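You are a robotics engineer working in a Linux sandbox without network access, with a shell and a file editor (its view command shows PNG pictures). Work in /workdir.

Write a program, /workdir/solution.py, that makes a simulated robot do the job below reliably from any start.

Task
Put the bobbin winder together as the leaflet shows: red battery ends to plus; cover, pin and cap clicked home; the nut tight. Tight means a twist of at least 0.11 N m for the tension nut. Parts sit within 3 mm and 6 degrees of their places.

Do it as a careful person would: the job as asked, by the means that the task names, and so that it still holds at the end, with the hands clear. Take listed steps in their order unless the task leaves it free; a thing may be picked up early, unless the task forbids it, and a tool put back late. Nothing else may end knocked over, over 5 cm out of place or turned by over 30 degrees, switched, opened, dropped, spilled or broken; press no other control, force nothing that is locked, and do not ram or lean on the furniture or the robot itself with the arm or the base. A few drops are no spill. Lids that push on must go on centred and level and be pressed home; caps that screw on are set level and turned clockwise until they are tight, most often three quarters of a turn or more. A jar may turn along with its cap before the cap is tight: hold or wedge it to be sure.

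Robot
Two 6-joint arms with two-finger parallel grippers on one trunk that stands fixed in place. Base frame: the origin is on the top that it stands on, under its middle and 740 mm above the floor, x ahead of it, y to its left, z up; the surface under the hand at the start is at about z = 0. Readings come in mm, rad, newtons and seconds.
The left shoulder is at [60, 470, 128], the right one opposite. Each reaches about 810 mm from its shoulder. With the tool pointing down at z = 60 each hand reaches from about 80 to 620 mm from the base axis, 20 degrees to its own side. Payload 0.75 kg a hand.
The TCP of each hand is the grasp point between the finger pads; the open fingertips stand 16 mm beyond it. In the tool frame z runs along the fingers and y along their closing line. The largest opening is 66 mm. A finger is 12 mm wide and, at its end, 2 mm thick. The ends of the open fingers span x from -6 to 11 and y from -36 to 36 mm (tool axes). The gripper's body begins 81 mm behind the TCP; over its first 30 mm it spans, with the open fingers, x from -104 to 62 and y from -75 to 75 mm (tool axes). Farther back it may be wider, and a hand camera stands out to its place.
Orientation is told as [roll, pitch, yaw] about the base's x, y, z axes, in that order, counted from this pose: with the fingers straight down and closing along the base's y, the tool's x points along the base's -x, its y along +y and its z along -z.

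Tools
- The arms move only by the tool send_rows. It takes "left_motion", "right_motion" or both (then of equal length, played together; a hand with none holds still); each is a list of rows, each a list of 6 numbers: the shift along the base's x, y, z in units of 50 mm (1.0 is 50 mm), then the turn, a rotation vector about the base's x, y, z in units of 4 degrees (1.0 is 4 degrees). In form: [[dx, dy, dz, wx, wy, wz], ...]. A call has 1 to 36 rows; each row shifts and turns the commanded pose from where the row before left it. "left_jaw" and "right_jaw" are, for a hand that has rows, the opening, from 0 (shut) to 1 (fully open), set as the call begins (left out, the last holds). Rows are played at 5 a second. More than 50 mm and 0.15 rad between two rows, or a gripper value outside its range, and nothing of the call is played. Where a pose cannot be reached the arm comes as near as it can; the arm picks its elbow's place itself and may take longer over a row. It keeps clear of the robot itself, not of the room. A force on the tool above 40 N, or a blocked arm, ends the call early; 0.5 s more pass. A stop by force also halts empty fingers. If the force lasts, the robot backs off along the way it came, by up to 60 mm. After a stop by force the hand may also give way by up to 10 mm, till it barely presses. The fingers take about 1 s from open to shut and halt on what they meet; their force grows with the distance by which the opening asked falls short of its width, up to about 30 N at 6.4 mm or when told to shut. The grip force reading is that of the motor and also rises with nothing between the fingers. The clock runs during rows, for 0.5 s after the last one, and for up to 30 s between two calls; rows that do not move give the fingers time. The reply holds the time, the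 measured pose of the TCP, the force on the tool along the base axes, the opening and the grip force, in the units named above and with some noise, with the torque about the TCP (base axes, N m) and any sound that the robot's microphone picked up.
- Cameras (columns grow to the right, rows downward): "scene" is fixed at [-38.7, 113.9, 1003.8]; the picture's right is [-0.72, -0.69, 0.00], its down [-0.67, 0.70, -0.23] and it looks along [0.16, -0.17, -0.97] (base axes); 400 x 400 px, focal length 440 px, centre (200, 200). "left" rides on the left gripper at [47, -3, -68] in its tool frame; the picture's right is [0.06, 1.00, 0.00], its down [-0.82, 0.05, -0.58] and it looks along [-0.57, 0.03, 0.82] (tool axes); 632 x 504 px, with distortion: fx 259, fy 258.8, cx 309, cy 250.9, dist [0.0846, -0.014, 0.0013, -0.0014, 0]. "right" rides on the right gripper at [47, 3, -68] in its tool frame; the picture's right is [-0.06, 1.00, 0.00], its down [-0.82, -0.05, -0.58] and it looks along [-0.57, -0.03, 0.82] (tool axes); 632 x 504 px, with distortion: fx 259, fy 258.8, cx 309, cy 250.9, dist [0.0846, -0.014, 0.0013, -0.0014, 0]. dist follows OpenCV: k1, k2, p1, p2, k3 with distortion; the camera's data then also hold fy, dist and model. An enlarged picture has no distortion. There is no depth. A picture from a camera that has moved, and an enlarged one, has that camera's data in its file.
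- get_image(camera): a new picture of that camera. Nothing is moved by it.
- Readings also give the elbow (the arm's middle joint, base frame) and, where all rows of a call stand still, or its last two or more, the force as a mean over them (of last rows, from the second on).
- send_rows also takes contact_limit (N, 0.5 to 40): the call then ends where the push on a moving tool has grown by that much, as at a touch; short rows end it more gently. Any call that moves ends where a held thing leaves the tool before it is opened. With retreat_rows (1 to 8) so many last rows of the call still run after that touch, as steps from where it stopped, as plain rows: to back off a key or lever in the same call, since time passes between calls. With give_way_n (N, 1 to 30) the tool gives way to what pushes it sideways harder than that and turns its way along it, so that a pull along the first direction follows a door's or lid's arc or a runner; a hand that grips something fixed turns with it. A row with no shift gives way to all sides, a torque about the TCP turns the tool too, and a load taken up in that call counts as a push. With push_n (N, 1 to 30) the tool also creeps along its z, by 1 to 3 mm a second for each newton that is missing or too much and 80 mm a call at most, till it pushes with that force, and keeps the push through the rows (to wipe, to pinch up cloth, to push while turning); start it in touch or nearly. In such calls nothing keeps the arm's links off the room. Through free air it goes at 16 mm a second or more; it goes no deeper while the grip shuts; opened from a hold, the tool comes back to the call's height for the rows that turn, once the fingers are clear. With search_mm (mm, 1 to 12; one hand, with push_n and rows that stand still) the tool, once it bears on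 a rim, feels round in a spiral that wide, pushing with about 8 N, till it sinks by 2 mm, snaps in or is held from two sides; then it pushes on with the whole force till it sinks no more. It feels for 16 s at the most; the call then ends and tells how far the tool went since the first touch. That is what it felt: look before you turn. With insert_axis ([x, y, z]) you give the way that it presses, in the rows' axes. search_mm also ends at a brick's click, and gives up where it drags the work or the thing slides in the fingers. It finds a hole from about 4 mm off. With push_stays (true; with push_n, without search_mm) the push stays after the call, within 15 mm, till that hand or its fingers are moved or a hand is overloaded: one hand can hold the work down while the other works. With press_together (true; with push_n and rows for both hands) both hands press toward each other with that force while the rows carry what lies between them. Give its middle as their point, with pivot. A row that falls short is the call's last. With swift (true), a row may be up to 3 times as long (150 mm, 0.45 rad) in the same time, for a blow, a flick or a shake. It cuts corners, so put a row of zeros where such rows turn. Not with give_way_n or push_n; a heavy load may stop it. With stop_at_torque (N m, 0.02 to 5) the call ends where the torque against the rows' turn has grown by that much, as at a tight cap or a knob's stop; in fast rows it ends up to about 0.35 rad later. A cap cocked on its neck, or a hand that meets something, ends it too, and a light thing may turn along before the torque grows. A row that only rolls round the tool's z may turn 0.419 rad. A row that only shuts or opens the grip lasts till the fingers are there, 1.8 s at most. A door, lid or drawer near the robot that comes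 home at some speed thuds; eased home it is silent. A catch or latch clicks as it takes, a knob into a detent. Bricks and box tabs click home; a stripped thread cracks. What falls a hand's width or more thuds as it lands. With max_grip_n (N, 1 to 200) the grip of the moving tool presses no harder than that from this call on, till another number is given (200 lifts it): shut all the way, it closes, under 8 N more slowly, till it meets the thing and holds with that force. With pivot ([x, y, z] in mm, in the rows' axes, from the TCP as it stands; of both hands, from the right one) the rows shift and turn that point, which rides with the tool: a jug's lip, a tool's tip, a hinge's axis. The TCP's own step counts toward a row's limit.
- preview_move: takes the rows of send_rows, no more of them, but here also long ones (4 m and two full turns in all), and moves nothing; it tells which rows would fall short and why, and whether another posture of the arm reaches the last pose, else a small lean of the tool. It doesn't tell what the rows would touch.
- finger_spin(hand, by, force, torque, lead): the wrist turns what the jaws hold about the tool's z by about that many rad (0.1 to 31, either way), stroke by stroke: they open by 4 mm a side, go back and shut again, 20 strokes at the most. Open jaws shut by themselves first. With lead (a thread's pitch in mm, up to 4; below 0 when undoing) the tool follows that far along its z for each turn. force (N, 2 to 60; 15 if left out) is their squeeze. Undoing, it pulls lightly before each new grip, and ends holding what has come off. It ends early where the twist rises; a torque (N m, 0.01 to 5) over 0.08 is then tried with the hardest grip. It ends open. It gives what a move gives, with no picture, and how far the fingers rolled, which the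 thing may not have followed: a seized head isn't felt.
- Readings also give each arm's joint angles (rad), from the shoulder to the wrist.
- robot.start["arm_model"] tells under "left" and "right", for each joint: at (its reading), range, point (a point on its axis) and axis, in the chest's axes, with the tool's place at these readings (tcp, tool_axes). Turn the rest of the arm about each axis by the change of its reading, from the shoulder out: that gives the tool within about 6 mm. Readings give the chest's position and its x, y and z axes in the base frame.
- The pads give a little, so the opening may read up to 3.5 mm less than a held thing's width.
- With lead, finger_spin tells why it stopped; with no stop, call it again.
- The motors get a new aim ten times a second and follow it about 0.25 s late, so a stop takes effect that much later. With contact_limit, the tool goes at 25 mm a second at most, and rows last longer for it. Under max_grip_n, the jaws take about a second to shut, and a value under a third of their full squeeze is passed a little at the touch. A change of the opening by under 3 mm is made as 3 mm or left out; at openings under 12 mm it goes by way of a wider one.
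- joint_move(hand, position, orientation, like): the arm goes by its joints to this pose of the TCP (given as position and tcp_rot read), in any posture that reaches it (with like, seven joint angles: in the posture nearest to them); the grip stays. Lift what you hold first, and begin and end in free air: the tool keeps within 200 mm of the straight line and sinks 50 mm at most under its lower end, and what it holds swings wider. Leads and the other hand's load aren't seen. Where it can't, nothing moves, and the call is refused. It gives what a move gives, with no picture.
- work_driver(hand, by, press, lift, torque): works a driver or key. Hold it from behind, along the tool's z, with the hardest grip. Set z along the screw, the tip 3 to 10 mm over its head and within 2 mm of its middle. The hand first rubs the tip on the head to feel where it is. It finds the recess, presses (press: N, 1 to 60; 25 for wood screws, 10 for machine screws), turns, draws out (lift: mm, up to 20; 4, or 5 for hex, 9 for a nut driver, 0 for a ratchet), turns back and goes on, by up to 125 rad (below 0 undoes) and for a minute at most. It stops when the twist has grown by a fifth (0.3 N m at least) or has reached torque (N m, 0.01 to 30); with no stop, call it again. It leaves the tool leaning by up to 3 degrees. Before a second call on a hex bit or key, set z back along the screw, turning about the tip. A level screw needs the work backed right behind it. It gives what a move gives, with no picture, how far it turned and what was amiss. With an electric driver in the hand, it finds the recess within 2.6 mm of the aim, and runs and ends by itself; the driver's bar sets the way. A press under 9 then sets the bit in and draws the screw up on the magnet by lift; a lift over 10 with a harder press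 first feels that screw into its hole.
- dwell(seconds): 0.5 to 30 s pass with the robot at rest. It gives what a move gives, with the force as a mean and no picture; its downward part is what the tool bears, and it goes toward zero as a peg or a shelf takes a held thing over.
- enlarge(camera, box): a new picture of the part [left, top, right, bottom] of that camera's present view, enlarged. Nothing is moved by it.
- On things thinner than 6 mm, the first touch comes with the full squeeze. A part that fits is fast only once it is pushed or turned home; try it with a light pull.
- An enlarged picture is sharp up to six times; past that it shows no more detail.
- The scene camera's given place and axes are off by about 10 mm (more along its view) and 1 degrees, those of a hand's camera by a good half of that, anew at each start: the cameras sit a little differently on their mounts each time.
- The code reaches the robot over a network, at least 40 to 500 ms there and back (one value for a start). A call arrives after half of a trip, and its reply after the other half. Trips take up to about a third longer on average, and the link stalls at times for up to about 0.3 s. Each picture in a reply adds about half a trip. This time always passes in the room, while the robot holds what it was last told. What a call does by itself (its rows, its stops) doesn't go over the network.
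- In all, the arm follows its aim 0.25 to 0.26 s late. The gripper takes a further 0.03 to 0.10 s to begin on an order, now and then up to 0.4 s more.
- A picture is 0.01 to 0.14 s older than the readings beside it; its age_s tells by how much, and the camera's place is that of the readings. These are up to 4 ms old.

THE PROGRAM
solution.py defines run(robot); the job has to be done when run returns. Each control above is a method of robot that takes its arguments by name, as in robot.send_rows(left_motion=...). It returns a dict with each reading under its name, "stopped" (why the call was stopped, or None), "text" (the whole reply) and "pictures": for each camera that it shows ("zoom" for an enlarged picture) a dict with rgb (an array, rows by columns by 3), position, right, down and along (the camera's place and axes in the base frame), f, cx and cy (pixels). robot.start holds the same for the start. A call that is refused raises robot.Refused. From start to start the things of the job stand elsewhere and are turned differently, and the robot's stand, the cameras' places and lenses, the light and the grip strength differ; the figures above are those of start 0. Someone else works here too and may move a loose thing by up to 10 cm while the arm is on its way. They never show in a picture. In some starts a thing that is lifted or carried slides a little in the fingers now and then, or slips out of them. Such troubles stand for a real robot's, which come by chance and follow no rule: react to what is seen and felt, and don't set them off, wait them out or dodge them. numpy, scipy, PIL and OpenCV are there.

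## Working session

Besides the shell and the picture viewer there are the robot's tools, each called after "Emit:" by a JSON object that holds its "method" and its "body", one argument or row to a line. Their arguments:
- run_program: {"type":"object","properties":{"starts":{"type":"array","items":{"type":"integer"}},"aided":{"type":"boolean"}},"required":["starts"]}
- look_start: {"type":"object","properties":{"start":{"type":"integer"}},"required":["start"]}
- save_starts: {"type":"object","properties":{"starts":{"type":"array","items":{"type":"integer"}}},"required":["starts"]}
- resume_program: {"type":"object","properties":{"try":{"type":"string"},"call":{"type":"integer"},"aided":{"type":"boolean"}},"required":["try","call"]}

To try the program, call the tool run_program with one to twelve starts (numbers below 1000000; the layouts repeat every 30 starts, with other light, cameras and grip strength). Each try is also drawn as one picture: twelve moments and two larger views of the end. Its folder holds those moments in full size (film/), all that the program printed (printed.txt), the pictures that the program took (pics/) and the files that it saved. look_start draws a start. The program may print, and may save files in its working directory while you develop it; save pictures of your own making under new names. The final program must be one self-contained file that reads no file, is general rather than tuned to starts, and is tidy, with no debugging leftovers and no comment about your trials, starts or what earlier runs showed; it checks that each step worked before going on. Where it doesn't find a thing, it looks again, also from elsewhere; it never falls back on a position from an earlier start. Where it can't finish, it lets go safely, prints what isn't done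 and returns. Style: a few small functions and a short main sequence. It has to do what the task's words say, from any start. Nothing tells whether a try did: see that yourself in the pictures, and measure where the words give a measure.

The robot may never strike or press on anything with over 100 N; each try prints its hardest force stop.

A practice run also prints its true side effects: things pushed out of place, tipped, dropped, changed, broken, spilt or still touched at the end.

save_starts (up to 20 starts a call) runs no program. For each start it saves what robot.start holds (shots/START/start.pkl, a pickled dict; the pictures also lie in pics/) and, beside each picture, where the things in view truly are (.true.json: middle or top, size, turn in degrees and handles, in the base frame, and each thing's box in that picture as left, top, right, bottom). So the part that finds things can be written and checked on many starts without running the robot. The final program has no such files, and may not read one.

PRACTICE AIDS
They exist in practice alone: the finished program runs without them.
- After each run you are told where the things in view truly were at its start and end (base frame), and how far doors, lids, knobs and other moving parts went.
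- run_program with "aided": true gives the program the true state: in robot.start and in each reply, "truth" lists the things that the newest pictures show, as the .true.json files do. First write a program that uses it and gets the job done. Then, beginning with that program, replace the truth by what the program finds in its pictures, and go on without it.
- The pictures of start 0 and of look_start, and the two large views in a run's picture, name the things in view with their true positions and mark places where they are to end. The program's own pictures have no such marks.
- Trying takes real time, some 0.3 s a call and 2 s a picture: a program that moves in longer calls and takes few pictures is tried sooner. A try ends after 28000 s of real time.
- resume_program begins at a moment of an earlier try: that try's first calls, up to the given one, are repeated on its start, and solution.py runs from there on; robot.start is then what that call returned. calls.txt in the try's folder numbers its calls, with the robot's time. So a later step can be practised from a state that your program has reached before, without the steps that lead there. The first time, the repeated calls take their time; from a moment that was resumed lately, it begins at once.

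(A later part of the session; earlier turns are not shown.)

Emit:
{"method": "run_program", "body": {
  "starts": [5,10,7,3,12,19,14,21,17,2],
  "aided": true
}}

```text
start 5: the program ran to its end; ended at 275 s after 176 calls; force stops 0; side effects: bw disc0 is still touched; bw disc1 is still touched; picture: runs/027_start5/film.png
truly, at the start (base frame, mm): bobbin winder body middle [305.0, 211.0, 42.0], turned -90.0 degrees; battery middle [275.0, -47.0, 15.0], turned 144.0 degrees; battery middle [221.0, -36.0, 15.0], turned 144.0 degrees; spool rest middle [387.0, -125.0, 19.0], turned -101.0 degrees; piecing thread spool middle [373.0, -194.0, 36.0], turned -101.0 degrees; tension disc middle [336.0, -48.0, 18.0], turned -101.0 degrees; tension disc middle [326.0, -98.0, 18.0], turned -101.0 degrees; tension spring middle [257.0, -172.0, 15.0], turned 110.0 degrees; large bobbin middle [297.0, -245.0, 20.0], turned -101.0 degrees; battery cover middle [218.0, -178.0, 18.0], turned -101.0 degrees; spool pin middle [360.0, -257.0, 57.0], turned -101.0 degrees; spool cap middle [423.0, -7.0, 14.0], turned -128.0 degrees; tension nut middle [307.0, -196.0, 16.0], turned -101.0 degrees; grey parts tray middle [292.0, -142.0, 13.0], turned -101.0 degrees; bobbin winder leaflet middle [580.0, 75.0, 133.0], turned -90.0 degrees
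truly, at the end (base frame, mm): bobbin winder body middle [305.0, 211.0, 42.0], turned -90.0 degrees; battery middle [275.0, -46.0, 15.0], turned 127.0 degrees; battery middle [221.0, -36.0, 15.0], turned 127.0 degrees; spool rest middle [387.0, -125.0, 19.0], turned -101.0 degrees; piecing thread spool middle [373.0, -194.0, 36.0], turned -101.0 degrees; tension disc middle [271.0, 215.0, 187.0], turned -90.0 degrees; tension disc middle [271.0, 214.0, 194.0], turned -89.0 degrees; tension spring middle [257.0, -172.0, 15.0], turned 110.0 degrees; large bobbin middle [297.0, -245.0, 20.0], turned -101.0 degrees; battery cover middle [218.0, -178.0, 18.0], turned -101.0 degrees; spool pin middle [360.0, -257.0, 57.0], turned -101.0 degrees; spool cap middle [423.0, -7.0, 14.0], turned -128.0 degrees; tension nut middle [306.0, -196.0, 16.0], turned -101.0 degrees; grey parts tray middle [292.0, -142.0, 13.0], turned -101.0 degrees; bobbin winder leaflet middle [580.0, 75.0, 133.0], turned -90.0 degrees
242s c156 the second disc came to rest 4 mm above its seat
268s c175 the second disc came to rest 4 mm above its seat
274s c176 no room to set the second disc down
274s c176 no room to set the second disc down
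274s c176 no room to set the second disc down
274s c176 no room to set the second disc down
274s c176 no room to set the second disc down
274s c176 no room to set the second disc down
274s c176 no room to set the second disc down
274s c176 no room to set the second disc down
274s c176 no room to set the second disc down
274s c176 no room to set the second disc down
274s c176 no room to set the second disc down
274s c176 no room to set the second disc down
274s c176 no room to set the second disc down
274s c176 no room to set the second disc down
274s c176 no room to set the second disc down
274s c176 no room to set the second disc down
274s c176 no room to set the second disc down
274s c176 no room to set the second disc down
274s c176 no room to set the second disc down
274s c176 no room to set the second disc down
274s c176 no room to set the second disc down
274s c176 the second disc could not be fitted
failed Setback('the second disc could not be fitted')

start 10: the program ran to its end; ended at 329 s after 231 calls; force stops 0; side effects: bw disc1 is still touched; picture: runs/027_start10/film.png
truly, at the start (base frame, mm): bobbin winder body middle [253.0, 167.0, 42.0], turned 40.0 degrees; battery middle [259.0, -50.0, 15.0], turned 140.0 degrees; battery middle [204.0, -50.0, 15.0], turned 140.0 degrees; spool rest middle [384.0, -105.0, 19.0], turned -90.0 degrees; piecing thread spool middle [483.0, -273.0, 28.0], turned 76.0 degrees; tension disc middle [319.0, -40.0, 18.0], turned -90.0 degrees; tension disc middle [319.0, -90.0, 18.0], turned -90.0 degrees; tension spring middle [339.0, -152.0, 15.0], turned -113.0 degrees; large bobbin middle [319.0, -240.0, 20.0], turned -90.0 degrees; battery cover middle [229.0, -190.0, 18.0],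 turned -90.0 degrees; spool pin middle [384.0, -240.0, 57.0], turned -90.0 degrees; spool cap middle [445.0, -200.0, 13.0], turned 105.0 degrees; tension nut middle [319.0, -190.0, 16.0], turned -90.0 degrees; grey parts tray middle [294.0, -140.0, 13.0], turned -90.0 degrees; bobbin winder leaflet middle [581.0, 48.0, 133.0], turned -89.0 degrees
truly, at the end (base frame, mm): bobbin winder body middle [253.0, 168.0, 42.0], turned 40.0 degrees; battery middle [257.0, -48.0, 15.0], turned 107.0 degrees; battery middle [202.0, -49.0, 15.0], turned 107.0 degrees; spool rest middle [383.0, -103.0, 19.0], turned -90.0 degrees; piecing thread spool middle [483.0, -273.0, 28.0], turned 76.0 degrees; tension disc middle [271.0, 138.0, 48.0], turned -4.0 degrees; tension disc middle [271.0, 139.0, 196.0], turned 54.0 degrees; tension spring middle [338.0, -150.0, 15.0], turned -112.0 degrees; large bobbin middle [319.0, -238.0, 20.0], turned -90.0 degrees; battery cover middle [228.0, -189.0, 18.0], turned -89.0 degrees; spool pin middle [384.0, -238.0, 57.0], turned -90.0 degrees; spool cap middle [446.0, -199.0, 8.0], turned 103.0 degrees; tension nut middle [318.0, -188.0, 16.0], turned -90.0 degrees; bobbin winder leaflet middle [581.0, 48.0, 133.0], turned -89.0 degrees; grey parts tray middle [293.0, -138.0, 13.0], turned -89.0 degrees
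264s c186 the second disc came to rest 4 mm above its seat
322s c230 the second disc came to rest 5 mm above its seat
329s c231 no room to set the second disc down
329s c231 no room to set the second disc down
329s c231 no room to set the second disc down
329s c231 no room to set the second disc down
329s c231 no room to set the second disc down
329s c231 no room to set the second disc down
329s c231 no room to set the second disc down
329s c231 no room to set the second disc down
329s c231 no room to set the second disc down
329s c231 no room to set the second disc down
329s c231 no room to set the second disc down
329s c231 no room to set the second disc down
329s c231 no room to set the second disc down
329s c231 no room to set the second disc down
329s c231 no room to set the second disc down
329s c231 no room to set the second disc down
329s c231 no room to set the second disc down
329s c231 no room to set the second disc down
329s c231 no room to set the second disc down
329s c231 no room to set the second disc down
329s c231 no room to set the second disc down
329s c231 the second disc could not be fitted
failed Setback('the second disc could not be fitted')

start 7: the program ran to its end; ended at 311 s after 195 calls; force stops 0; side effects: bw disc1 is still touched; picture: runs/027_start7/film.png
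truly, at the start (base frame, mm): bobbin winder body middle [145.0, 189.0, 42.0], turned -93.0 degrees; battery middle [159.0, -50.0, 15.0], turned 130.0 degrees; battery middle [104.0, -50.0, 15.0], turned 130.0 degrees; spool rest middle [284.0, -105.0, 19.0], turned -90.0 degrees; piecing thread spool middle [371.0, -292.0, 28.0], turned -48.0 degrees; tension disc middle [219.0, -40.0, 18.0], turned -90.0 degrees; tension disc middle [219.0, -90.0, 18.0], turned -90.0 degrees; tension spring middle [170.0, -165.0, 15.0], turned -174.0 degrees; large bobbin middle [219.0, -240.0, 20.0], turned -90.0 degrees; battery cover middle [129.0, -190.0, 18.0], turned -90.0 degrees; spool pin middle [284.0, -240.0, 57.0], turned -90.0 degrees; spool cap middle [300.0, 118.0, 8.0], turned -2.0 degrees; tension nut middle [219.0, -190.0, 16.0], turned -90.0 degrees; bobbin winder leaflet middle [443.0, -25.0, 133.0], turned -91.0 degrees; grey parts tray middle [194.0, -140.0, 13.0], turned -90.0 degrees
truly, at the end (base frame, mm): bobbin winder body middle [183.0, 192.0, 42.0], turned -100.0 degrees; battery middle [159.0, -48.0, 15.0], turned 103.0 degrees; battery middle [104.0, -49.0, 15.0], turned 103.0 degrees; spool rest middle [284.0, -103.0, 19.0], turned -90.0 degrees; piecing thread spool middle [371.0, -292.0, 28.0], turned -48.0 degrees; tension disc middle [151.0, 203.0, 48.0], turned -54.0 degrees; tension disc middle [151.0, 203.0, 196.0], turned 36.0 degrees; tension spring middle [170.0, -163.0, 15.0], turned -174.0 degrees; large bobbin middle [219.0, -238.0, 20.0], turned -90.0 degrees; battery cover middle [129.0, -189.0, 18.0], turned -90.0 degrees; spool pin middle [284.0, -238.0, 57.0], turned -90.0 degrees; spool cap middle [300.0, 118.0, 8.0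], turned -2.0 degrees; tension nut middle [219.0, -188.0, 16.0], turned -90.0 degrees; grey parts tray middle [194.0, -138.0, 13.0], turned -90.0 degrees; bobbin winder leaflet middle [443.0, -25.0, 133.0], turned -91.0 degrees
271s c171 the second disc came to rest 5 mm above its seat
305s c194 the second disc came to rest 5 mm above its seat
311s c195 no room to set the second disc down
311s c195 no room to set the second disc down
311s c195 no room to set the second disc down
311s c195 no room to set the second disc down
311s c195 no room to set the second disc down
311s c195 no room to set the second disc down
311s c195 no room to set the second disc down
311s c195 no room to set the second disc down
311s c195 no room to set the second disc down
311s c195 no room to set the second disc down
311s c195 no room to set the second disc down
311s c195 no room to set the second disc down
311s c195 no room to set the second disc down
311s c195 no room to set the second disc down
311s c195 no room to set the second disc down
311s c195 no room to set the second disc down
311s c195 no room to set the second disc down
311s c195 no room to set the second disc down
311s c195 no room to set the second disc down
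311s c195 no room to set the second disc down
311s c195 no room to set the second disc down
311s c195 the second disc could not be fitted
failed Setback('the second disc could not be fitted')

start 3: the program ran to its end; ended at 1075 s after 1218 calls; force stops 0; side effects: none; picture: runs/027_start3/film.png
truly, at the start (base frame, mm): bobbin winder body middle [157.0, 205.0, 42.0], turned -63.0 degrees; battery middle [159.0, -50.0, 15.0], turned 157.0 degrees; battery middle [104.0, -50.0, 15.0], turned 157.0 degrees; spool rest middle [284.0, -105.0, 19.0], turned -90.0 degrees; piecing thread spool middle [390.0, -204.0, 28.0], turned -165.0 degrees; tension disc middle [219.0, -40.0, 18.0], turned -90.0 degrees; tension disc middle [219.0, -90.0, 18.0], turned -90.0 degrees; large bobbin middle [219.0, -240.0, 20.0], turned -90.0 degrees; battery cover middle [129.0, -190.0, 18.0], turned -90.0 degrees; spool pin middle [284.0, -240.0, 57.0], turned -90.0 degrees; spool cap middle [257.0, -21.0, 18.0], turned -179.0 degrees; tension nut middle [175.0, -191.0, 16.0], turned 70.0 degrees; bobbin winder leaflet middle [448.0, 69.0, 133.0], turned -91.0 degrees; grey parts tray middle [194.0, -140.0, 13.0], turned -90.0 degrees
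truly, at the end (base frame, mm): bobbin winder body middle [195.0, 214.0, 42.0], turned -55.0 degrees; battery middle [159.0, -50.0, 15.0], turned 157.0 degrees; battery middle [104.0, -50.0, 15.0], turned 157.0 degrees; spool rest middle [284.0, -105.0, 19.0], turned -90.0 degrees; piecing thread spool middle [390.0, -204.0, 28.0], turned -165.0 degrees; tension disc middle [219.0, -40.0, 18.0], turned -90.0 degrees; tension disc middle [219.0, -90.0, 18.0], turned -90.0 degrees; large bobbin middle [219.0, -240.0, 20.0], turned -90.0 degrees; battery cover middle [129.0, -190.0, 18.0], turned -90.0 degrees; spool pin middle [284.0, -240.0, 57.0], turned -90.0 degrees; spool cap middle [257.0, -21.0, 18.0], turned -179.0 degrees; tension nut middle [175.0, -191.0, 16.0], turned 70.0 degrees; grey parts tray middle [194.0, -140.0, 13.0], turned -90.0 degrees; bobbin winder leaflet middle [448.0, 69.0, 133.0], turned -91.0 degrees
265s c202 not found: nut
370s c337 not found: nut
476s c472 not found: nut
580s c607 not found: nut
685s c743 not found: nut
789s c877 not found: nut
894s c1013 not found: nut
998s c1148 not found: nut
1074s c1218 the body is out of reach
1074s c1218 the body is out of reach
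1074s c1218 the body is out of reach
1074s c1218 the body is out of reach
1074s c1218 the body is out of reach
1074s c1218 the body is out of reach
1074s c1218 the body is out of reach
1074s c1218 the body is out of reach
1074s c1218 the body is out of reach
1074s c1218 the body is out of reach
1074s c1218 the body is out of reach
1074s c1218 the body is out of reach
1074s c1218 the body is out of reach
1074s c1218 the body is out of reach
1074s c1218 the body is out of reach
1074s c1218 the first disc could not be fitted
failed Setback('the first disc could not be fitted')

start 12: the program ran to its end; ended at 924 s after 581 calls; force stops 0; side effects: none; picture: runs/027_start12/film.png
truly, at the start (base frame, mm): bobbin winder body middle [236.0, 201.0, 42.0], turned -172.0 degrees; battery middle [209.0, -50.0, 15.0], turned 163.0 degrees; battery middle [154.0, -50.0, 15.0], turned 163.0 degrees; spool rest middle [334.0, -105.0, 19.0], turned -90.0 degrees; piecing thread spool middle [357.0, -377.0, 28.0], turned 26.0 degrees; tension disc middle [269.0, -40.0, 18.0], turned -90.0 degrees; tension disc middle [269.0, -90.0, 18.0], turned -90.0 degrees; tension spring middle [229.0, -116.0, 15.0], turned 116.0 degrees; large bobbin middle [269.0, -240.0, 20.0], turned -90.0 degrees; battery cover middle [179.0, -190.0, 18.0], turned -90.0 degrees; spool pin middle [334.0, -240.0, 57.0], turned -90.0 degrees; spool cap middle [327.0, -11.0, 18.0], turned -53.0 degrees; tension nut middle [230.0, -189.0, 16.0], turned -69.0 degrees; bobbin winder leaflet middle [522.0, 37.0, 133.0], turned -88.0 degrees; grey parts tray middle [244.0, -140.0, 13.0], turned -90.0 degrees
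truly, at the end (base frame, mm): bobbin winder body middle [237.0, 203.0, 42.0], turned -175.0 degrees; battery middle [209.0, -49.0, 15.0], turned 128.0 degrees; battery middle [154.0, -50.0, 15.0], turned 128.0 degrees; spool rest middle [334.0, -105.0, 19.0], turned -90.0 degrees; piecing thread spool middle [357.0, -377.0, 28.0], turned 26.0 degrees; tension disc middle [239.0, 237.0, 48.0], turned -131.0 degrees; tension disc middle [239.0, 237.0, 52.0], turned -101.0 degrees; tension spring middle [239.0, 237.0, 61.0], turned 2.0 degrees; large bobbin middle [159.0, 230.0, 52.0], turned -85.0 degrees; battery cover middle [179.0, -190.0, 18.0], turned -90.0 degrees; spool pin middle [334.0, -239.0, 57.0], turned -90.0 degrees; spool cap middle [327.0, -11.0, 18.0], turned -54.0 degrees; tension nut middle [239.0, 237.0, 75.0], turned -116.0 degrees; grey parts tray middle [244.0, -139.0, 13.0], turned -90.0 degrees; bobbin winder leaflet middle [522.0, 37.0, 133.0], turned -88.0 degrees
311s c200 not found: spool
748s c473 the left arm was stopped

start 19: the program ran to its end; ended at 642 s after 385 calls; force stops 0; side effects: none; picture: runs/027_start19/film.png
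truly, at the start (base frame, mm): bobbin winder body middle [192.0, 147.0, 42.0], turned -84.0 degrees; battery middle [155.0, -55.0, 15.0], turned 141.0 degrees; battery middle [100.0, -56.0, 15.0], turned 141.0 degrees; spool rest middle [281.0, -109.0, 19.0], turned -89.0 degrees; piecing thread spool middle [328.0, 139.0, 28.0], turned -23.0 degrees; tension disc middle [215.0, -45.0, 18.0], turned -89.0 degrees; tension disc middle [215.0, -94.0, 18.0], turned -89.0 degrees; tension spring middle [158.0, -105.0, 15.0], turned -129.0 degrees; large bobbin middle [217.0, -244.0, 20.0], turned -89.0 degrees; battery cover middle [127.0, -196.0, 18.0], turned -89.0 degrees; spool pin middle [282.0, -244.0, 57.0], turned -89.0 degrees; spool cap middle [333.0, -191.0, 15.0], turned 120.0 degrees; tension nut middle [217.0, -194.0, 16.0], turned -89.0 degrees; bobbin winder leaflet middle [473.0, 56.0, 133.0], turned -90.0 degrees; grey parts tray middle [191.0, -145.0, 13.0], turned -89.0 degrees
truly, at the end (base frame, mm): bobbin winder body middle [190.0, 146.0, 42.0], turned -91.0 degrees; battery middle [155.0, -55.0, 15.0], turned 115.0 degrees; battery middle [100.0, -56.0, 15.0], turned 115.0 degrees; spool rest middle [281.0, -109.0, 19.0], turned -89.0 degrees; piecing thread spool middle [328.0, 139.0, 28.0], turned -23.0 degrees; tension disc middle [157.0, 152.0, 48.0], turned -121.0 degrees; tension disc middle [157.0, 151.0, 52.0], turned 30.0 degrees; large bobbin middle [156.0, 72.0, 52.0], turned -1.0 degrees; battery cover middle [127.0, -195.0, 18.0], turned -89.0 degrees; spool pin middle [282.0, -244.0, 57.0], turned -89.0 degrees; spool cap middle [333.0, -191.0, 15.0], turned 120.0 degrees; tension nut middle [157.0, 152.0, 75.0], turned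 46.0 degrees; grey parts tray middle [191.0, -145.0, 13.0], turned -89.0 degrees; bobbin winder leaflet middle [473.0, 56.0, 133.0], turned -90.0 degrees
496s c298 the left arm was stopped

start 14: the program ran to its end; ended at 2404 s after 3111 calls; force stops 0; side effects: none; picture: runs/027_start14/film.png
truly, at the start (base frame, mm): bobbin winder body middle [115.0, 215.0, 42.0], turned 83.0 degrees; battery middle [159.0, -50.0, 15.0], turned 166.0 degrees; battery middle [104.0, -50.0, 15.0], turned 166.0 degrees; spool rest middle [284.0, -105.0, 19.0], turned -90.0 degrees; piecing thread spool middle [-21.0, -93.0, 28.0], turned 90.0 degrees; tension disc middle [219.0, -40.0, 18.0], turned -90.0 degrees; tension disc middle [219.0, -90.0, 18.0], turned -90.0 degrees; tension spring middle [219.0, -140.0, 15.0], turned -90.0 degrees; large bobbin middle [219.0, -240.0, 20.0], turned -90.0 degrees; battery cover middle [284.0, -367.0, 10.0], turned 167.0 degrees; spool pin middle [284.0, -240.0, 57.0], turned -90.0 degrees; spool cap middle [320.0, -184.0, 19.0], turned -158.0 degrees; tension nut middle [153.0, -171.0, 16.0], turned 19.0 degrees; bobbin winder leaflet middle [459.0, -33.0, 133.0], turned -90.0 degrees; grey parts tray middle [194.0, -140.0, 13.0], turned -90.0 degrees
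truly, at the end (base frame, mm): bobbin winder body middle [115.0, 215.0, 42.0], turned 83.0 degrees; battery middle [159.0, -50.0, 15.0], turned 166.0 degrees; battery middle [104.0, -50.0, 15.0], turned 166.0 degrees; spool rest middle [284.0, -105.0, 19.0], turned -90.0 degrees; piecing thread spool middle [-21.0, -93.0, 28.0], turned 90.0 degrees; tension disc middle [219.0, -40.0, 18.0], turned -90.0 degrees; tension disc middle [219.0, -90.0, 18.0], turned -90.0 degrees; tension spring middle [219.0, -140.0, 15.0], turned -90.0 degrees; large bobbin middle [219.0, -240.0, 20.0], turned -90.0 degrees; battery cover middle [284.0, -367.0, 10.0], turned 167.0 degrees; spool pin middle [284.0, -240.0, 57.0], turned -90.0 degrees; spool cap middle [320.0, -184.0, 19.0], turned -158.0 degrees; tension nut middle [153.0, -171.0, 16.0], turned 19.0 degrees; grey parts tray middle [194.0, -140.0, 13.0], turned -90.0 degrees; bobbin winder leaflet middle [459.0, -33.0, 133.0], turned -90.0 degrees
247s c193 not found: nut
342s c320 not found: nut
437s c447 not found: nut
531s c574 not found: nut
625s c702 not found: nut
718s c829 not found: nut
812s c956 not found: nut
906s c1082 not found: nut
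1001s c1209 not found: nut
1095s c1336 not found: nut
1190s c1462 not found: nut
1284s c1589 not found: nut
1379s c1716 not found: nut
1472s c1843 not found: nut
1567s c1969 not found: nut
1661s c2096 not found: nut
1754s c2223 not found: nut
1847s c2351 not found: nut
1940s c2477 not found: nut
2033s c2604 not found: nut
2125s c2731 not found: nut
2217s c2857 not found: nut
2310s c2984 not found: nut
2404s c3111 not found: nut
2404s c3111 the first battery could not be fitted
failed Setback('the first battery could not be fitted')

start 21: the program ran to its end; ended at 528 s after 288 calls; force stops 0; side effects: none; picture: runs/027_start21/film.png
truly, at the start (base frame, mm): bobbin winder body middle [179.0, 196.0, 42.0], turned 134.0 degrees; battery middle [167.0, -53.0, 15.0], turned 161.0 degrees; battery middle [112.0, -50.0, 15.0], turned 161.0 degrees; spool rest middle [289.0, -116.0, 19.0], turned -93.0 degrees; piecing thread spool middle [284.0, -185.0, 36.0], turned -93.0 degrees; tension disc middle [228.0, -47.0, 18.0], turned -93.0 degrees; tension disc middle [225.0, -97.0, 18.0], turned -93.0 degrees; tension spring middle [169.0, -177.0, 15.0], turned -104.0 degrees; large bobbin middle [216.0, -246.0, 20.0], turned -93.0 degrees; battery cover middle [124.0, -152.0, 18.0], turned 80.0 degrees; spool pin middle [280.0, -250.0, 57.0], turned -93.0 degrees; spool cap middle [340.0, -49.0, 16.0], turned -179.0 degrees; tension nut middle [219.0, -196.0, 16.0], turned -93.0 degrees; bobbin winder leaflet middle [473.0, 41.0, 133.0], turned -91.0 degrees; grey parts tray middle [197.0, -145.0, 13.0], turned -93.0 degrees
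truly, at the end (base frame, mm): bobbin winder body middle [179.0, 196.0, 42.0], turned 134.0 degrees; spool rest middle [289.0, -116.0, 19.0], turned -93.0 degrees; piecing thread spool middle [284.0, -185.0, 36.0], turned -93.0 degrees; tension disc middle [228.0, -47.0, 18.0], turned -93.0 degrees; tension disc middle [225.0, -97.0, 18.0], turned -93.0 degrees; tension spring middle [169.0, -177.0, 15.0], turned -104.0 degrees; large bobbin middle [216.0, -246.0, 20.0], turned -93.0 degrees; battery cover middle [125.0, 200.0, 46.0], turned -46.0 degrees; spool pin middle [280.0, -250.0, 57.0], turned -93.0 degrees; spool cap middle [340.0, -49.0, 16.0], turned -179.0 degrees; tension nut middle [219.0, -196.0, 16.0], turned -93.0 degrees; grey parts tray middle [197.0, -145.0, 13.0], turned -93.0 degrees; bobbin winder leaflet middle [473.0, 41.0, 133.0], turned -91.0 degrees
220s c119 the first battery came to rest 4 mm above its seat
230s c123 the first battery sits badly in the hand

start 17: the program ran to its end; ended at 590 s after 323 calls; force stops 0; side effects: none; picture: runs/027_start17/film.png
truly, at the start (base frame, mm): bobbin winder body middle [267.0, 165.0, 42.0], turned -125.0 degrees; battery middle [240.0, -54.0, 15.0], turned 132.0 degrees; battery middle [185.0, -54.0, 15.0], turned 132.0 degrees; spool rest middle [366.0, -107.0, 19.0], turned -89.0 degrees; piecing thread spool middle [556.0, -239.0, 28.0], turned -170.0 degrees; tension disc middle [300.0, -43.0, 18.0], turned -89.0 degrees; tension disc middle [301.0, -93.0, 18.0], turned -89.0 degrees; large bobbin middle [302.0, -243.0, 20.0], turned -89.0 degrees; battery cover middle [212.0, -194.0, 18.0], turned -89.0 degrees; spool pin middle [367.0, -242.0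, 57.0], turned -89.0 degrees; spool cap middle [411.0, -331.0, 8.0], turned 53.0 degrees; tension nut middle [259.0, -149.0, 16.0], turned -168.0 degrees; grey parts tray middle [276.0, -143.0, 13.0], turned -89.0 degrees; bobbin winder leaflet middle [582.0, 24.0, 133.0], turned -91.0 degrees
truly, at the end (base frame, mm): bobbin winder body middle [267.0, 165.0, 42.0], turned -125.0 degrees; battery middle [240.0, -53.0, 15.0], turned -68.0 degrees; battery middle [185.0, -54.0, 15.0], turned -172.0 degrees; spool rest middle [321.0, 224.0, 54.0], turned -80.0 degrees; piecing thread spool middle [321.0, 225.0, 85.0], turned 156.0 degrees; tension disc middle [300.0, -43.0, 18.0], turned -89.0 degrees; tension disc middle [301.0, -93.0, 18.0], turned -89.0 degrees; tension spring middle [242.0, -110.0, 15.0], turned -174.0 degrees; large bobbin middle [302.0, -243.0, 20.0], turned -89.0 degrees; battery cover middle [212.0, -194.0, 18.0], turned -89.0 degrees; spool pin middle [321.0, 225.0, 85.0], turned 99.0 degrees; spool cap middle [321.0, 225.0, 121.0], turned 106.0 degrees; tension nut middle [259.0, -149.0, 16.0], turned -168.0 degrees; grey parts tray middle [276.0, -143.0, 13.0], turned -89.0 degrees

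start 2: the program ran to its end; ended at 597 s after 372 calls; force stops 0; side effects: none; picture: runs/027_start2/film.png
truly, at the start (base frame, mm): bobbin winder body middle [256.0, 173.0, 42.0], turned -70.0 degrees; battery middle [228.0, -56.0, 15.0], turned 126.0 degrees; battery middle [174.0, -61.0, 15.0], turned 126.0 degrees; spool rest middle [358.0, -99.0, 19.0], turned -85.0 degrees; piecing thread spool middle [543.0, -291.0, 28.0], turned 107.0 degrees; tension disc middle [287.0, -40.0, 18.0], turned -85.0 degrees; tension disc middle [292.0, -90.0, 18.0], turned -85.0 degrees; tension spring middle [311.0, -193.0, 15.0], turned -75.0 degrees; large bobbin middle [306.0, -239.0, 20.0], turned -85.0 degrees; battery cover middle [213.0, -221.0, 18.0], turned 96.0 degrees; spool pin middle [371.0, -233.0, 57.0], turned -85.0 degrees; spool cap middle [119.0, -151.0, 8.0], turned -49.0 degrees; tension nut middle [252.0, -170.0, 16.0], turned -90.0 degrees; grey parts tray middle [272.0, -142.0, 13.0], turned -85.0 degrees; bobbin winder leaflet middle [557.0, -1.0, 133.0], turned -84.0 degrees
truly, at the end (base frame, mm): bobbin winder body middle [256.0, 173.0, 42.0], turned -70.0 degrees; battery middle [228.0, -56.0, 15.0], turned -1.0 degrees; battery middle [174.0, -61.0, 15.0], turned -1.0 degrees; spool rest middle [239.0, 251.0, 54.0], turned -85.0 degrees; piecing thread spool middle [238.0, 251.0, 85.0], turned -98.0 degrees; tension disc middle [287.0, -40.0, 18.0], turned -85.0 degrees; tension disc middle [292.0, -90.0, 18.0], turned -85.0 degrees; tension spring middle [311.0, -193.0, 15.0], turned -75.0 degrees; large bobbin middle [306.0, -239.0, 20.0], turned -85.0 degrees; battery cover middle [213.0, -221.0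, 18.0], turned 96.0 degrees; spool pin middle [238.0, 251.0, 85.0], turned -159.0 degrees; spool cap middle [238.0, 251.0, 121.0], turned -74.0 degrees; tension nut middle [252.0, -170.0, 16.0], turned -90.0 degrees; grey parts tray middle [272.0, -142.0, 13.0], turned -85.0 degrees
400s c256 the spool sits badly in the hand
403s c259 the spool sits badly in the hand
```

```bash
cd /workdir; sed -n '/advance nut/,$p' runs/027_start19/log.txt | cut -c1-260 | head -90
```

```text
-- advance nut call 224 t=340
take relay right nut 2.1 lean 2 t=340 cpu=77
  [044] measure r nut q=0.56 at (214.8,-191.6,8.3) tilt 2.6 d=(-1.5,0.8,0.2,1,-0.1,0)
    lower r (-0.0,0.0,13.9|2) (0.3,0.2,2.3|2) (0.0,0.4,0.2|3)
    width 25.9 26.6 22.1
-- advance nut call 235 t=366
    width 25.9 26.6 22.1
    loose 0.59 [ 0.39 -0.18  0.99]
  [045] measure_held r nut q=0.61 at (241.4,-35.8,47.8) tilt 0.9 d=(0.6,-0.1,0.4,0.1,0.7,0)
    lower r (0.1,-0.9,11.9|2) (0.2,0.2,3.9|2) (-0.1,-0.1,1.0|3) (-0.1,-0.2,-0.2|7)
set_down right  t=386 cpu=80 call=245
-- advance nut call 245 t=386
take fit left nut 2.0 lean 0 t=386 cpu=81
  [046] measure l nut q=0.61 at (242.6,-35.8,8.1) tilt 2.9 d=(0.5,0.6,0.1,-2.8,0.7,0)
    lower l (-0.4,1.1,12.5|0) (-0.0,-0.1,2.6|2) (0.2,-0.4,0.8|2)
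    width 25.9 26.6 22.7
-- advance nut call 257 t=407
    width 25.9 26.6 22.6
    loose 0.73 [-0.28  0.11  1.44]
  [047] measure_held l nut q=0.73 at (156.4,151.5,125.4) tilt 0.3 d=(-0.3,0.1,1.4,0.1,0.1,0)
  [048] measure_body l  q=0.85 at (190.9,149.8,0.3) tilt 0.1 d=(0.1,0,0.2,0,0,0)
    lower l (-0.1,-0.0,20.0|3) (-0.1,-0.6,16.7|3) (-0.1,0.1,14.8|2) (0.2,-0.0,13.1|1) (0.1,-0.5,11.7|2) (-0.0,-0.0,7.8|3) (0.1,-0.6,4.1|16)
insert left 4.1 t=425 cpu=82 call=273
-- screw call 273 t=425
   stroke 2.8838889868265047 [-2.98  1.76  2.17] 0.04737474137082094 [-2.1, 7.3, 10.5] 25.9
   back -2.8910583160397474 [-1.88  1.43 -1.09] -0.005082820651428145 [1.5, -0.5, 1.6] 34.0
   stroke 2.8854259895807703 [-2.56  1.04 -2.  ] 0.016579652918595703 [1.1, -0.7, 1.6] 25.9
   back -2.8923457335447775 [-2.14  1.85 -2.4 ] -0.03316514993021784 [0.5, 0.9, 0.6] 33.7
   stroke 2.880282168487991 [-3.4   2.29 -3.11] 0.0594613504073598 [-0.4, 0.9, 0.6] 25.9
   back -2.892536442544108 [-1.68  2.82 -3.36] -0.02785043165523094 [-0.4, 2.4, -0.8] 34.0
   stroke 2.8870702503706505 [-3.72  2.45 -3.71] 0.05796303051187417 [-0.5, 1.6, 0.0] 25.9
   back -2.8982610305340697 [-2.26  2.39 -3.99] -0.002733804099378342 [-0.4, -1.0, -0.4] 33.7
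   stroke 2.8886270910991985 [-3.53  2.35 -4.11] 0.0032617910432760017 [-0.5, -2.7, -0.2] 25.5
   back -2.8919019623903117 [-2.18  3.04 -4.06] -0.03612871679788951 [0.9, -1.1, 1.5] 33.7
   stroke 2.888680367205632 [-3.59  2.57 -4.39] 0.04356659221764034 [-1.0, -1.5, 0.4] 25.9
   back -2.894441511056272 [-1.86  2.63 -4.68] 0.005031232256468207 [0.2, -0.1, 0.5] 34.0
    ! l 496 298 ['stopped in row 15 (left hand): the torque grew by the amount asked; the commanded pose is now the measured one']
SETBACK the left arm was stopped
   stroke 2.4353760997772866 [-3.96  2.88 -4.94] -0.0965643068913996 [0.5, 1.2, 0.2] 25.9
   tighten [ 0.01 -0.02] 0.10938570631464874 [-0.06, 0.26, 0.12] 25.5 33.0
   tighten [0.05 0.01] 0.0649067369991023 [-0.13, 0.25, 0.08] 25.5 32.8
   tighten [0.09 0.04] 0.10387815591483363 [0.0, 0.24, 0.11] 25.5 33.2
   tighten [0.13 0.08] 0.11020583821160178 [-0.26, 0.1, 0.13] 25.5 32.8
   tighten [0.17 0.13] 0.08187594046013826 [-0.2, 0.2, 0.1] 25.5 32.8
   tighten [0.21 0.16] 0.10664956424899442 [-0.15, 0.14, 0.12] 25.5 32.7
   tighten [0.25 0.2 ] 0.16748968938710004 [-0.09, 0.24, 0.18] 25.5 33.5
   tighten [0.29 0.25] 0.16091016033137195 [0.16, -0.03, 0.15] 25.5 33.5
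   tighten [0.33 0.28] 0.07046958354110874 [0.0, 0.35, 0.08] 25.5 33.0
   tighten [0.37 0.32] 0.17479218589816106 [0.08, -0.01, 0.17] 25.5 32.8
   tighten [0.41 0.36] 0.18769660496694582 [0.13, 0.01, 0.18] 25.5 32.7
   tighten [0.45 0.4 ] 0.12341894880571633 [0.02, 0.28, 0.13] 25.5 32.9
   tighten [0.49 0.44] 0.2069716266863857 [0.1, -0.05, 0.2] 25.5 32.9
  [049] measure l nut q=0.62 at (154.9,151.9,68.3) tilt 7.9 d=(-1.8,0,0,-7.1,-3.4,0)
   seat off [-1.84 -0.05 -0.05]
install nut  t=528 cpu=82 call=330
  real 1025 cpu 82 sim 528.1 {'send_rows': (209, 652), 'joint_move': (30, 35), 'get_image': (20, 34), 'enlarge': (71, 130)}
-- advance bobbin call 330 t=528
take relay right bobbin 4.5 lean 10 t=528 cpu=91
  [050] measure r bobbin q=0.66 at (216.7,-241.9,14.1) tilt 0.0 d=(-1.9,2.1,0.1,0,0,0)
    lower r (-0.2,-0.2,16.3|2) (0.4,-0.1,2.4|3) (0.2,-0.0,0.2|3)
    width 24.1 25.2 22.1
-- advance bobbin call 341 t=560
    width 24.1 25.2 22.0
    loose 0.97 [-1.16 -0.13  1.58]
  [051] measure_held r bobbin q=0.97 at (313.4,46.3,39.6) tilt 0.2 d=(-1.2,-0.1,1.6,0.1,-0.1,0)
    lower r (-0.6,-0.3,11.7|2) (-0.3,-0.5,3.1|2) (-0.1,-0.9,1.7|7)
set_down right  t=578 cpu=93 call=350
-- advance bobbin call 350 t=578
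take fit left bobbin 1.9 lean 0 t=578 cpu=94
  [052] measure l bobbin q=0.84 at (315.1,47.5,0.1) tilt 0.0 d=(1.3,0.2,0.1,0,0,0)
    lower l (-1.3,0.6,15.2|1) (0.1,-0.5,1.0|2) (-0.1,-0.7,0.3|9)
    width 24.4 25.2 22.2
-- advance bobbin call 362 t=605
    width 24.4 25.2 22.2
    loose 0.74 [2.22 0.1  0.43]
  [053] measure_held l bobbin q=0.74 at (165.9,71,101.9) tilt 0.3 d=(2.2,0.1,0.4,0,0,0)
  [054] measure_body l  q=0.83 at (188.4,148.5,0.7) tilt 0.2 d=(-0.1,0,0.3,0.2,0.1,0)
    lower l (-0.1,-0.4,20.5|2) (-0.2,0.3,17.3|2) (-0.2,0.1,14.5|2) (-0.4,-0.3,13.3|3) (-0.2,-0.3,12.1|2) (-0.4,-0.5,8.0|2) (-0.4,-0.7,1.5|2) (-0.1,-0.5,-0.1|9)
insert left -0.1 t=627 cpu=95 call=379
  [055] measure l bobbin q=0.96 at (154.1,73.8,46.4) tilt 0.2 d=(-0.1,0.4,0,0,0,0)
   seat off [-0.14  0.35  0.05]
install bobbin  t=631 cpu=95 call=382
  real 1172 cpu 95 sim 631.4 {'send_rows': (248, 770), 'joint_move': (36, 41), 'get_image': (21, 36), 'enlarge': (77, 139)}
```

```bash
cd /workdir; for s in 5 10 7 12 19; do echo == $s; sed -n '/advance first disc/,/advance spring/p' runs/027_start$s/log.txt | grep 'lower l\|loose\|measure_held\|take\|SETBACK.*rest\|seat off' | cut -c1-250; done
```

```text
== 5
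take fit left first disc 5.0 lean 10 t=109 cpu=44
    lower l (-0.2,1.1,9.6|2) (-0.1,0.9,0.6|2) (-0.1,0.6,-0.4|2)
    loose 0.8 [-1.29  0.12  0.64]
  [032] measure_held l first disc q=0.83 at (281.4,216.8,123.9) tilt 0.3 d=(-0.4,0.2,-0.2,0,-0.3,0)
    lower l (-0.6,0.6,41.5|2) (0.1,-0.1,38.8|1) (0.4,-0.2,36.8|3) (0.1,-0.3,35.7|2) (0.1,-0.3,33.7|2) (0.4,-0.7,30.0|3) (0.0,0.5,22.8|3) (-0.2,0.3,16.0|3) (0.2,-0.1,9.0|2) (0.4,-0.2,1.1|2) (0.4,-0.6,0.3|11)
   seat off [ 0.45 -0.52 -0.03]
take fit left second disc 7.6 lean 20 t=196 cpu=46
    lower l (-0.5,1.2,8.8|3) (-0.3,0.2,1.3|2) (-0.4,0.3,-2.4|1)
    loose 0.84 [-1.41  0.1   0.64]
  [036] measure_held l second disc q=0.84 at (276.8,216.6,124) tilt 0.5 d=(-1.4,0.1,0.6,0.1,-0.1,0)
    lower l (-0.3,0.6,37.8|3) (-0.2,0.3,35.0|2) (-0.1,0.0,32.9|2) (0.2,-0.4,32.2|3) (-0.2,-0.1,30.2|3) (-0.4,-0.1,25.9|2) (-0.6,0.2,19.0|3) (-0.5,-0.0,11.8|2) (-0.2,-0.2,5.1|6) (0.2,-0.3,4.3|11)
SETBACK the second disc came to rest 4 mm above its seat
    loose 0.77 [-0.92 -0.06  0.72]
  [038] measure_held l second disc q=0.77 at (278.5,215.7,123.6) tilt 0.8 d=(-0.9,-0.1,0.7,-0.1,0.5,0)
    lower l (0.2,0.6,38.3|3) (-0.3,0.8,35.0|2) (0.0,0.2,32.5|2) (-0.3,0.3,31.3|2) (-0.0,-0.3,29.1|2) (-0.2,0.2,25.6|2) (-0.3,0.0,18.5|3) (-0.5,0.2,11.3|2) (-0.4,0.2,4.4|2) (0.1,-0.5,3.6|11)
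SETBACK the second disc came to rest 4 mm above its seat
== 10
take fit left first disc 3.4 lean 0 t=103 cpu=42
    lower l (-1.0,0.5,6.9|2) (-1.1,0.5,-0.1|2) (-1.5,1.4,-4.2|1)
    loose 0.82 [0.28 0.06 1.36]
  [032] measure_held l first disc q=0.82 at (265.4,138.6,124.3) tilt 0.5 d=(0.3,0.1,1.4,0,0.4,0)
    lower l (0.2,-0.5,42.5|2) (-0.3,0.6,38.7|3) (0.1,-0.3,36.7|3) (0.4,-0.5,36.1|4) (0.8,-1.1,35.3|2) (0.6,-0.9,30.7|3) (0.4,-0.6,24.3|3) (0.8,-1.0,16.7|2) (0.4,-1.0,10.1|3) (0.5,-1.1,1.7|2) (0.3,-1.1,-0.5|7) (0.4,-1.1,-0.8|13)
   seat off [-0.26 -0.28 -0.05]
take fit left second disc 6.4 lean 10 t=184 cpu=44
    lower l (0.0,0.1,9.8|3) (-0.4,1.0,0.7|1) (-0.3,1.0,-1.8|2)
    loose 0.86 [0.14 0.09 2.05]
  [036] measure_held l second disc q=0.86 at (266.9,138.4,124.7) tilt 0.2 d=(0.1,0.1,2,-0.1,-0.1,0)
    lower l (-0.1,-0.4,38.5|3) (-0.2,-0.3,34.0|2) (-0.4,-0.3,32.0|4) (-0.4,-0.5,31.8|4) (-0.6,-1.5,30.9|7)
    lower l (0.2,-0.7,38.1|3) (-0.7,0.4,34.6|3) (-0.5,0.2,32.7|2) (-0.4,0.1,32.3|9)
    lower l (0.2,-0.4,38.4|2) (0.0,0.1,34.5|3) (0.0,0.3,32.0|2) (0.3,-0.4,31.1|6) (0.4,-0.6,30.6|2) (0.3,-0.6,27.5|3) (0.1,-0.8,20.0|3) (0.2,-0.8,13.2|1) (0.1,-0.8,5.3|3) (0.0,-1.2,4.3|13)
SETBACK the second disc came to rest 4 mm above its seat
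    loose 0.81 [-0.28  0.07  1.16]
  [038] measure_held l second disc q=0.81 at (265.9,138,124.7) tilt 0.7 d=(-0.3,0.1,1.2,0.1,-0.2,0)
    lower l (0.1,0.2,38.3|2) (0.6,-0.5,35.1|2) (0.3,-0.1,33.4|2) (0.2,0.2,32.7|9)
    lower l (0.5,-0.2,38.1|2) (-0.1,0.3,34.3|2) (-0.0,0.2,32.4|4) (0.1,0.5,31.7|9)
    lower l (0.4,-0.2,38.7|2) (-0.2,-0.0,34.7|2) (0.0,0.1,32.9|3) (0.0,-0.1,30.9|2) (0.1,-0.4,30.6|4) (0.3,-0.4,26.3|2) (0.3,-0.8,18.9|3) (0.3,-0.8,11.6|3) (0.2,-0.7,5.4|3) (0.4,-0.8,4.5|14)
SETBACK the second disc came to rest 5 mm above its seat
== 7
    lower l (0.5,-0.4,37.6|3) (-1.0,0.4,5.8|3) (-0.3,-0.2,0.3|3)
take fit left first disc 2.7 lean 0 t=173 cpu=49
    lower l (-0.4,1.0,8.8|2) (-0.1,0.2,2.0|2) (-0.2,0.5,-0.3|3)
    loose 0.83 [-0.31 -0.1   1.06]
  [033] measure_held l first disc q=0.83 at (146.8,204.2,125.8) tilt 0.5 d=(-0.3,-0.1,1.1,-0.4,-0.2,0)
    lower l (-0.4,-0.1,42.5|3) (-0.6,0.3,38.9|3) (-0.4,-0.2,37.1|2) (0.3,-0.1,35.9|4) (0.6,-0.1,34.3|3) (0.6,-0.1,30.1|3) (0.7,-0.1,23.7|3) (0.7,-0.2,15.7|3) (0.9,-0.1,9.1|2) (1.0,-0.5,0.7|2) (1.1,-0.4,-0.5|11)
   seat off [-0.36  0.18 -0.06]
take fit left second disc 4.3 lean 0 t=228 cpu=51
    lower l (0.3,0.2,9.5|2) (-0.0,1.7,-2.2|1) (0.0,1.4,-2.7|1)
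    loose 0.91 [-0.48 -0.11  0.21]
  [037] measure_held l second disc q=0.91 at (147.8,202,124.6) tilt 0.4 d=(-0.5,-0.1,0.2,0,0.1,0)
    lower l (-0.3,0.3,38.0|3) (-0.3,0.2,34.5|2) (-0.3,0.2,32.8|3) (-0.0,-0.8,31.3|2) (-0.0,-0.6,30.9|2) (-0.1,-0.6,27.1|2) (0.0,-0.8,19.0|3) (0.3,-0.8,11.8|3) (0.4,-0.7,5.3|6) (0.6,-0.9,5.0|20)
SETBACK the second disc came to rest 5 mm above its seat
    loose 0.84 [-0.42 -0.05  0.65]
  [039] measure_held l second disc q=0.84 at (148.4,201.7,124.1) tilt 0.6 d=(-0.4,0,0.6,0,0.5,0)
    lower l (-0.2,-0.2,37.9|3) (0.1,-0.1,34.5|3) (-0.0,-0.5,32.9|3) (-0.1,-0.4,31.2|2) (0.1,-0.3,30.6|2) (0.2,0.4,26.3|4) (0.1,0.4,19.2|2) (0.3,0.2,11.6|3) (0.2,0.1,5.4|4) (0.3,0.0,4.9|20)
SETBACK the second disc came to rest 5 mm above its seat
== 12
take fit left first disc 3.6 lean 0 t=404 cpu=105
    lower l (0.5,0.1,10.1|2) (0.4,0.5,2.0|2) (0.5,0.0,-0.6|2)
    loose 0.87 [-0.48  0.2   1.22]
  [044] measure_held l first disc q=0.87 at (247.9,234.2,126.1) tilt 0.4 d=(-0.5,0.2,1.2,0,-0.1,0)
    lower l (0.7,-0.8,42.8|3) (-0.2,0.5,39.2|2) (-0.0,0.2,37.7|4) (0.2,-0.1,35.7|3) (0.1,0.2,34.0|3) (0.0,0.2,31.2|2) (0.2,0.4,23.8|3) (0.0,-0.1,16.7|2) (0.3,0.2,9.1|3) (0.4,0.3,0.6|2) (0.6,-0.0,-0.3|8) (0.8,-0.1,-0.8|15)
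   seat off [ 0.3   0.3  -0.04]
take fit left second disc 6.1 lean 10 t=460 cpu=107
    lower l (0.5,1.5,8.8|2) (0.7,0.3,0.4|2) (0.5,0.1,-1.1|2)
    loose 0.74 [-1.16  0.2   1.14]
  [048] measure_held l second disc q=0.74 at (237.7,233.5,125.4) tilt 0.8 d=(-1.2,0.2,1.1,-0.4,0.3,0)
    lower l (0.6,-0.6,38.2|4) (-0.3,0.7,34.2|2) (-0.4,0.7,32.8|3) (-0.1,0.5,32.3|4) (0.5,0.1,30.3|4) (0.3,-0.2,26.3|3) (0.3,0.0,19.7|3) (0.4,-0.1,12.5|3) (0.3,-0.2,5.9|3) (0.7,-0.5,3.5|16)
   seat off [ 0.39  0.05 -0.03]
== 19
take fit left first disc 2.8 lean 0 t=169 cpu=68
    lower l (0.4,0.7,9.3|3) (0.3,0.6,0.4|1) (0.3,0.9,-1.7|3)
    loose 0.91 [0.45 0.14 1.17]
  [033] measure_held l first disc q=0.93 at (155.4,152.3,123.9) tilt 0.6 d=(0.7,0.1,0.6,-0.4,-0.5,0)
    lower l (0.0,-0.1,42.0|1) (-0.3,0.4,38.9|1) (0.0,-0.4,36.7|4) (-0.0,-0.9,35.3|2) (-0.0,-0.9,34.3|3) (-0.1,-0.9,31.0|3) (-0.5,-0.6,22.9|3) (-0.3,-0.6,15.5|2) (-0.4,-1.1,9.0|2) (-0.2,-0.7,0.1|2) (-0.3,-0.8,-0.2|13)
   seat off [ 0.07 -0.17  0.02]
take fit left second disc 4.5 lean 0 t=222 cpu=71
    lower l (-0.5,0.4,8.4|1) (0.0,-0.3,1.8|2) (-0.2,-0.3,-0.2|2)
    loose 0.88 [1.09 0.21 0.3 ]
  [037] measure_held l second disc q=0.88 at (158,152.2,123.6) tilt 0.7 d=(1.1,0.2,0.3,0.3,0,0)
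    lower l (0.1,0.1,38.2|2) (0.4,-0.4,35.2|2) (0.1,-0.3,33.6|9)
    lower l (-0.7,0.3,38.3|2) (-0.3,-0.3,34.2|3) (-0.2,-0.4,33.4|10)
    lower l (-0.6,-0.0,37.8|2) (-0.6,-0.4,34.5|2) (-0.8,0.3,32.1|2) (-0.6,-0.2,30.4|1) (-0.7,0.1,29.4|2) (-0.5,-0.2,25.9|3) (-0.6,-0.3,18.6|2) (-0.8,-0.2,11.1|3) (-1.0,-0.5,4.2|3) (-0.8,-0.6,2.4|10)
   seat off [ 0.52 -0.23 -0.04]
```

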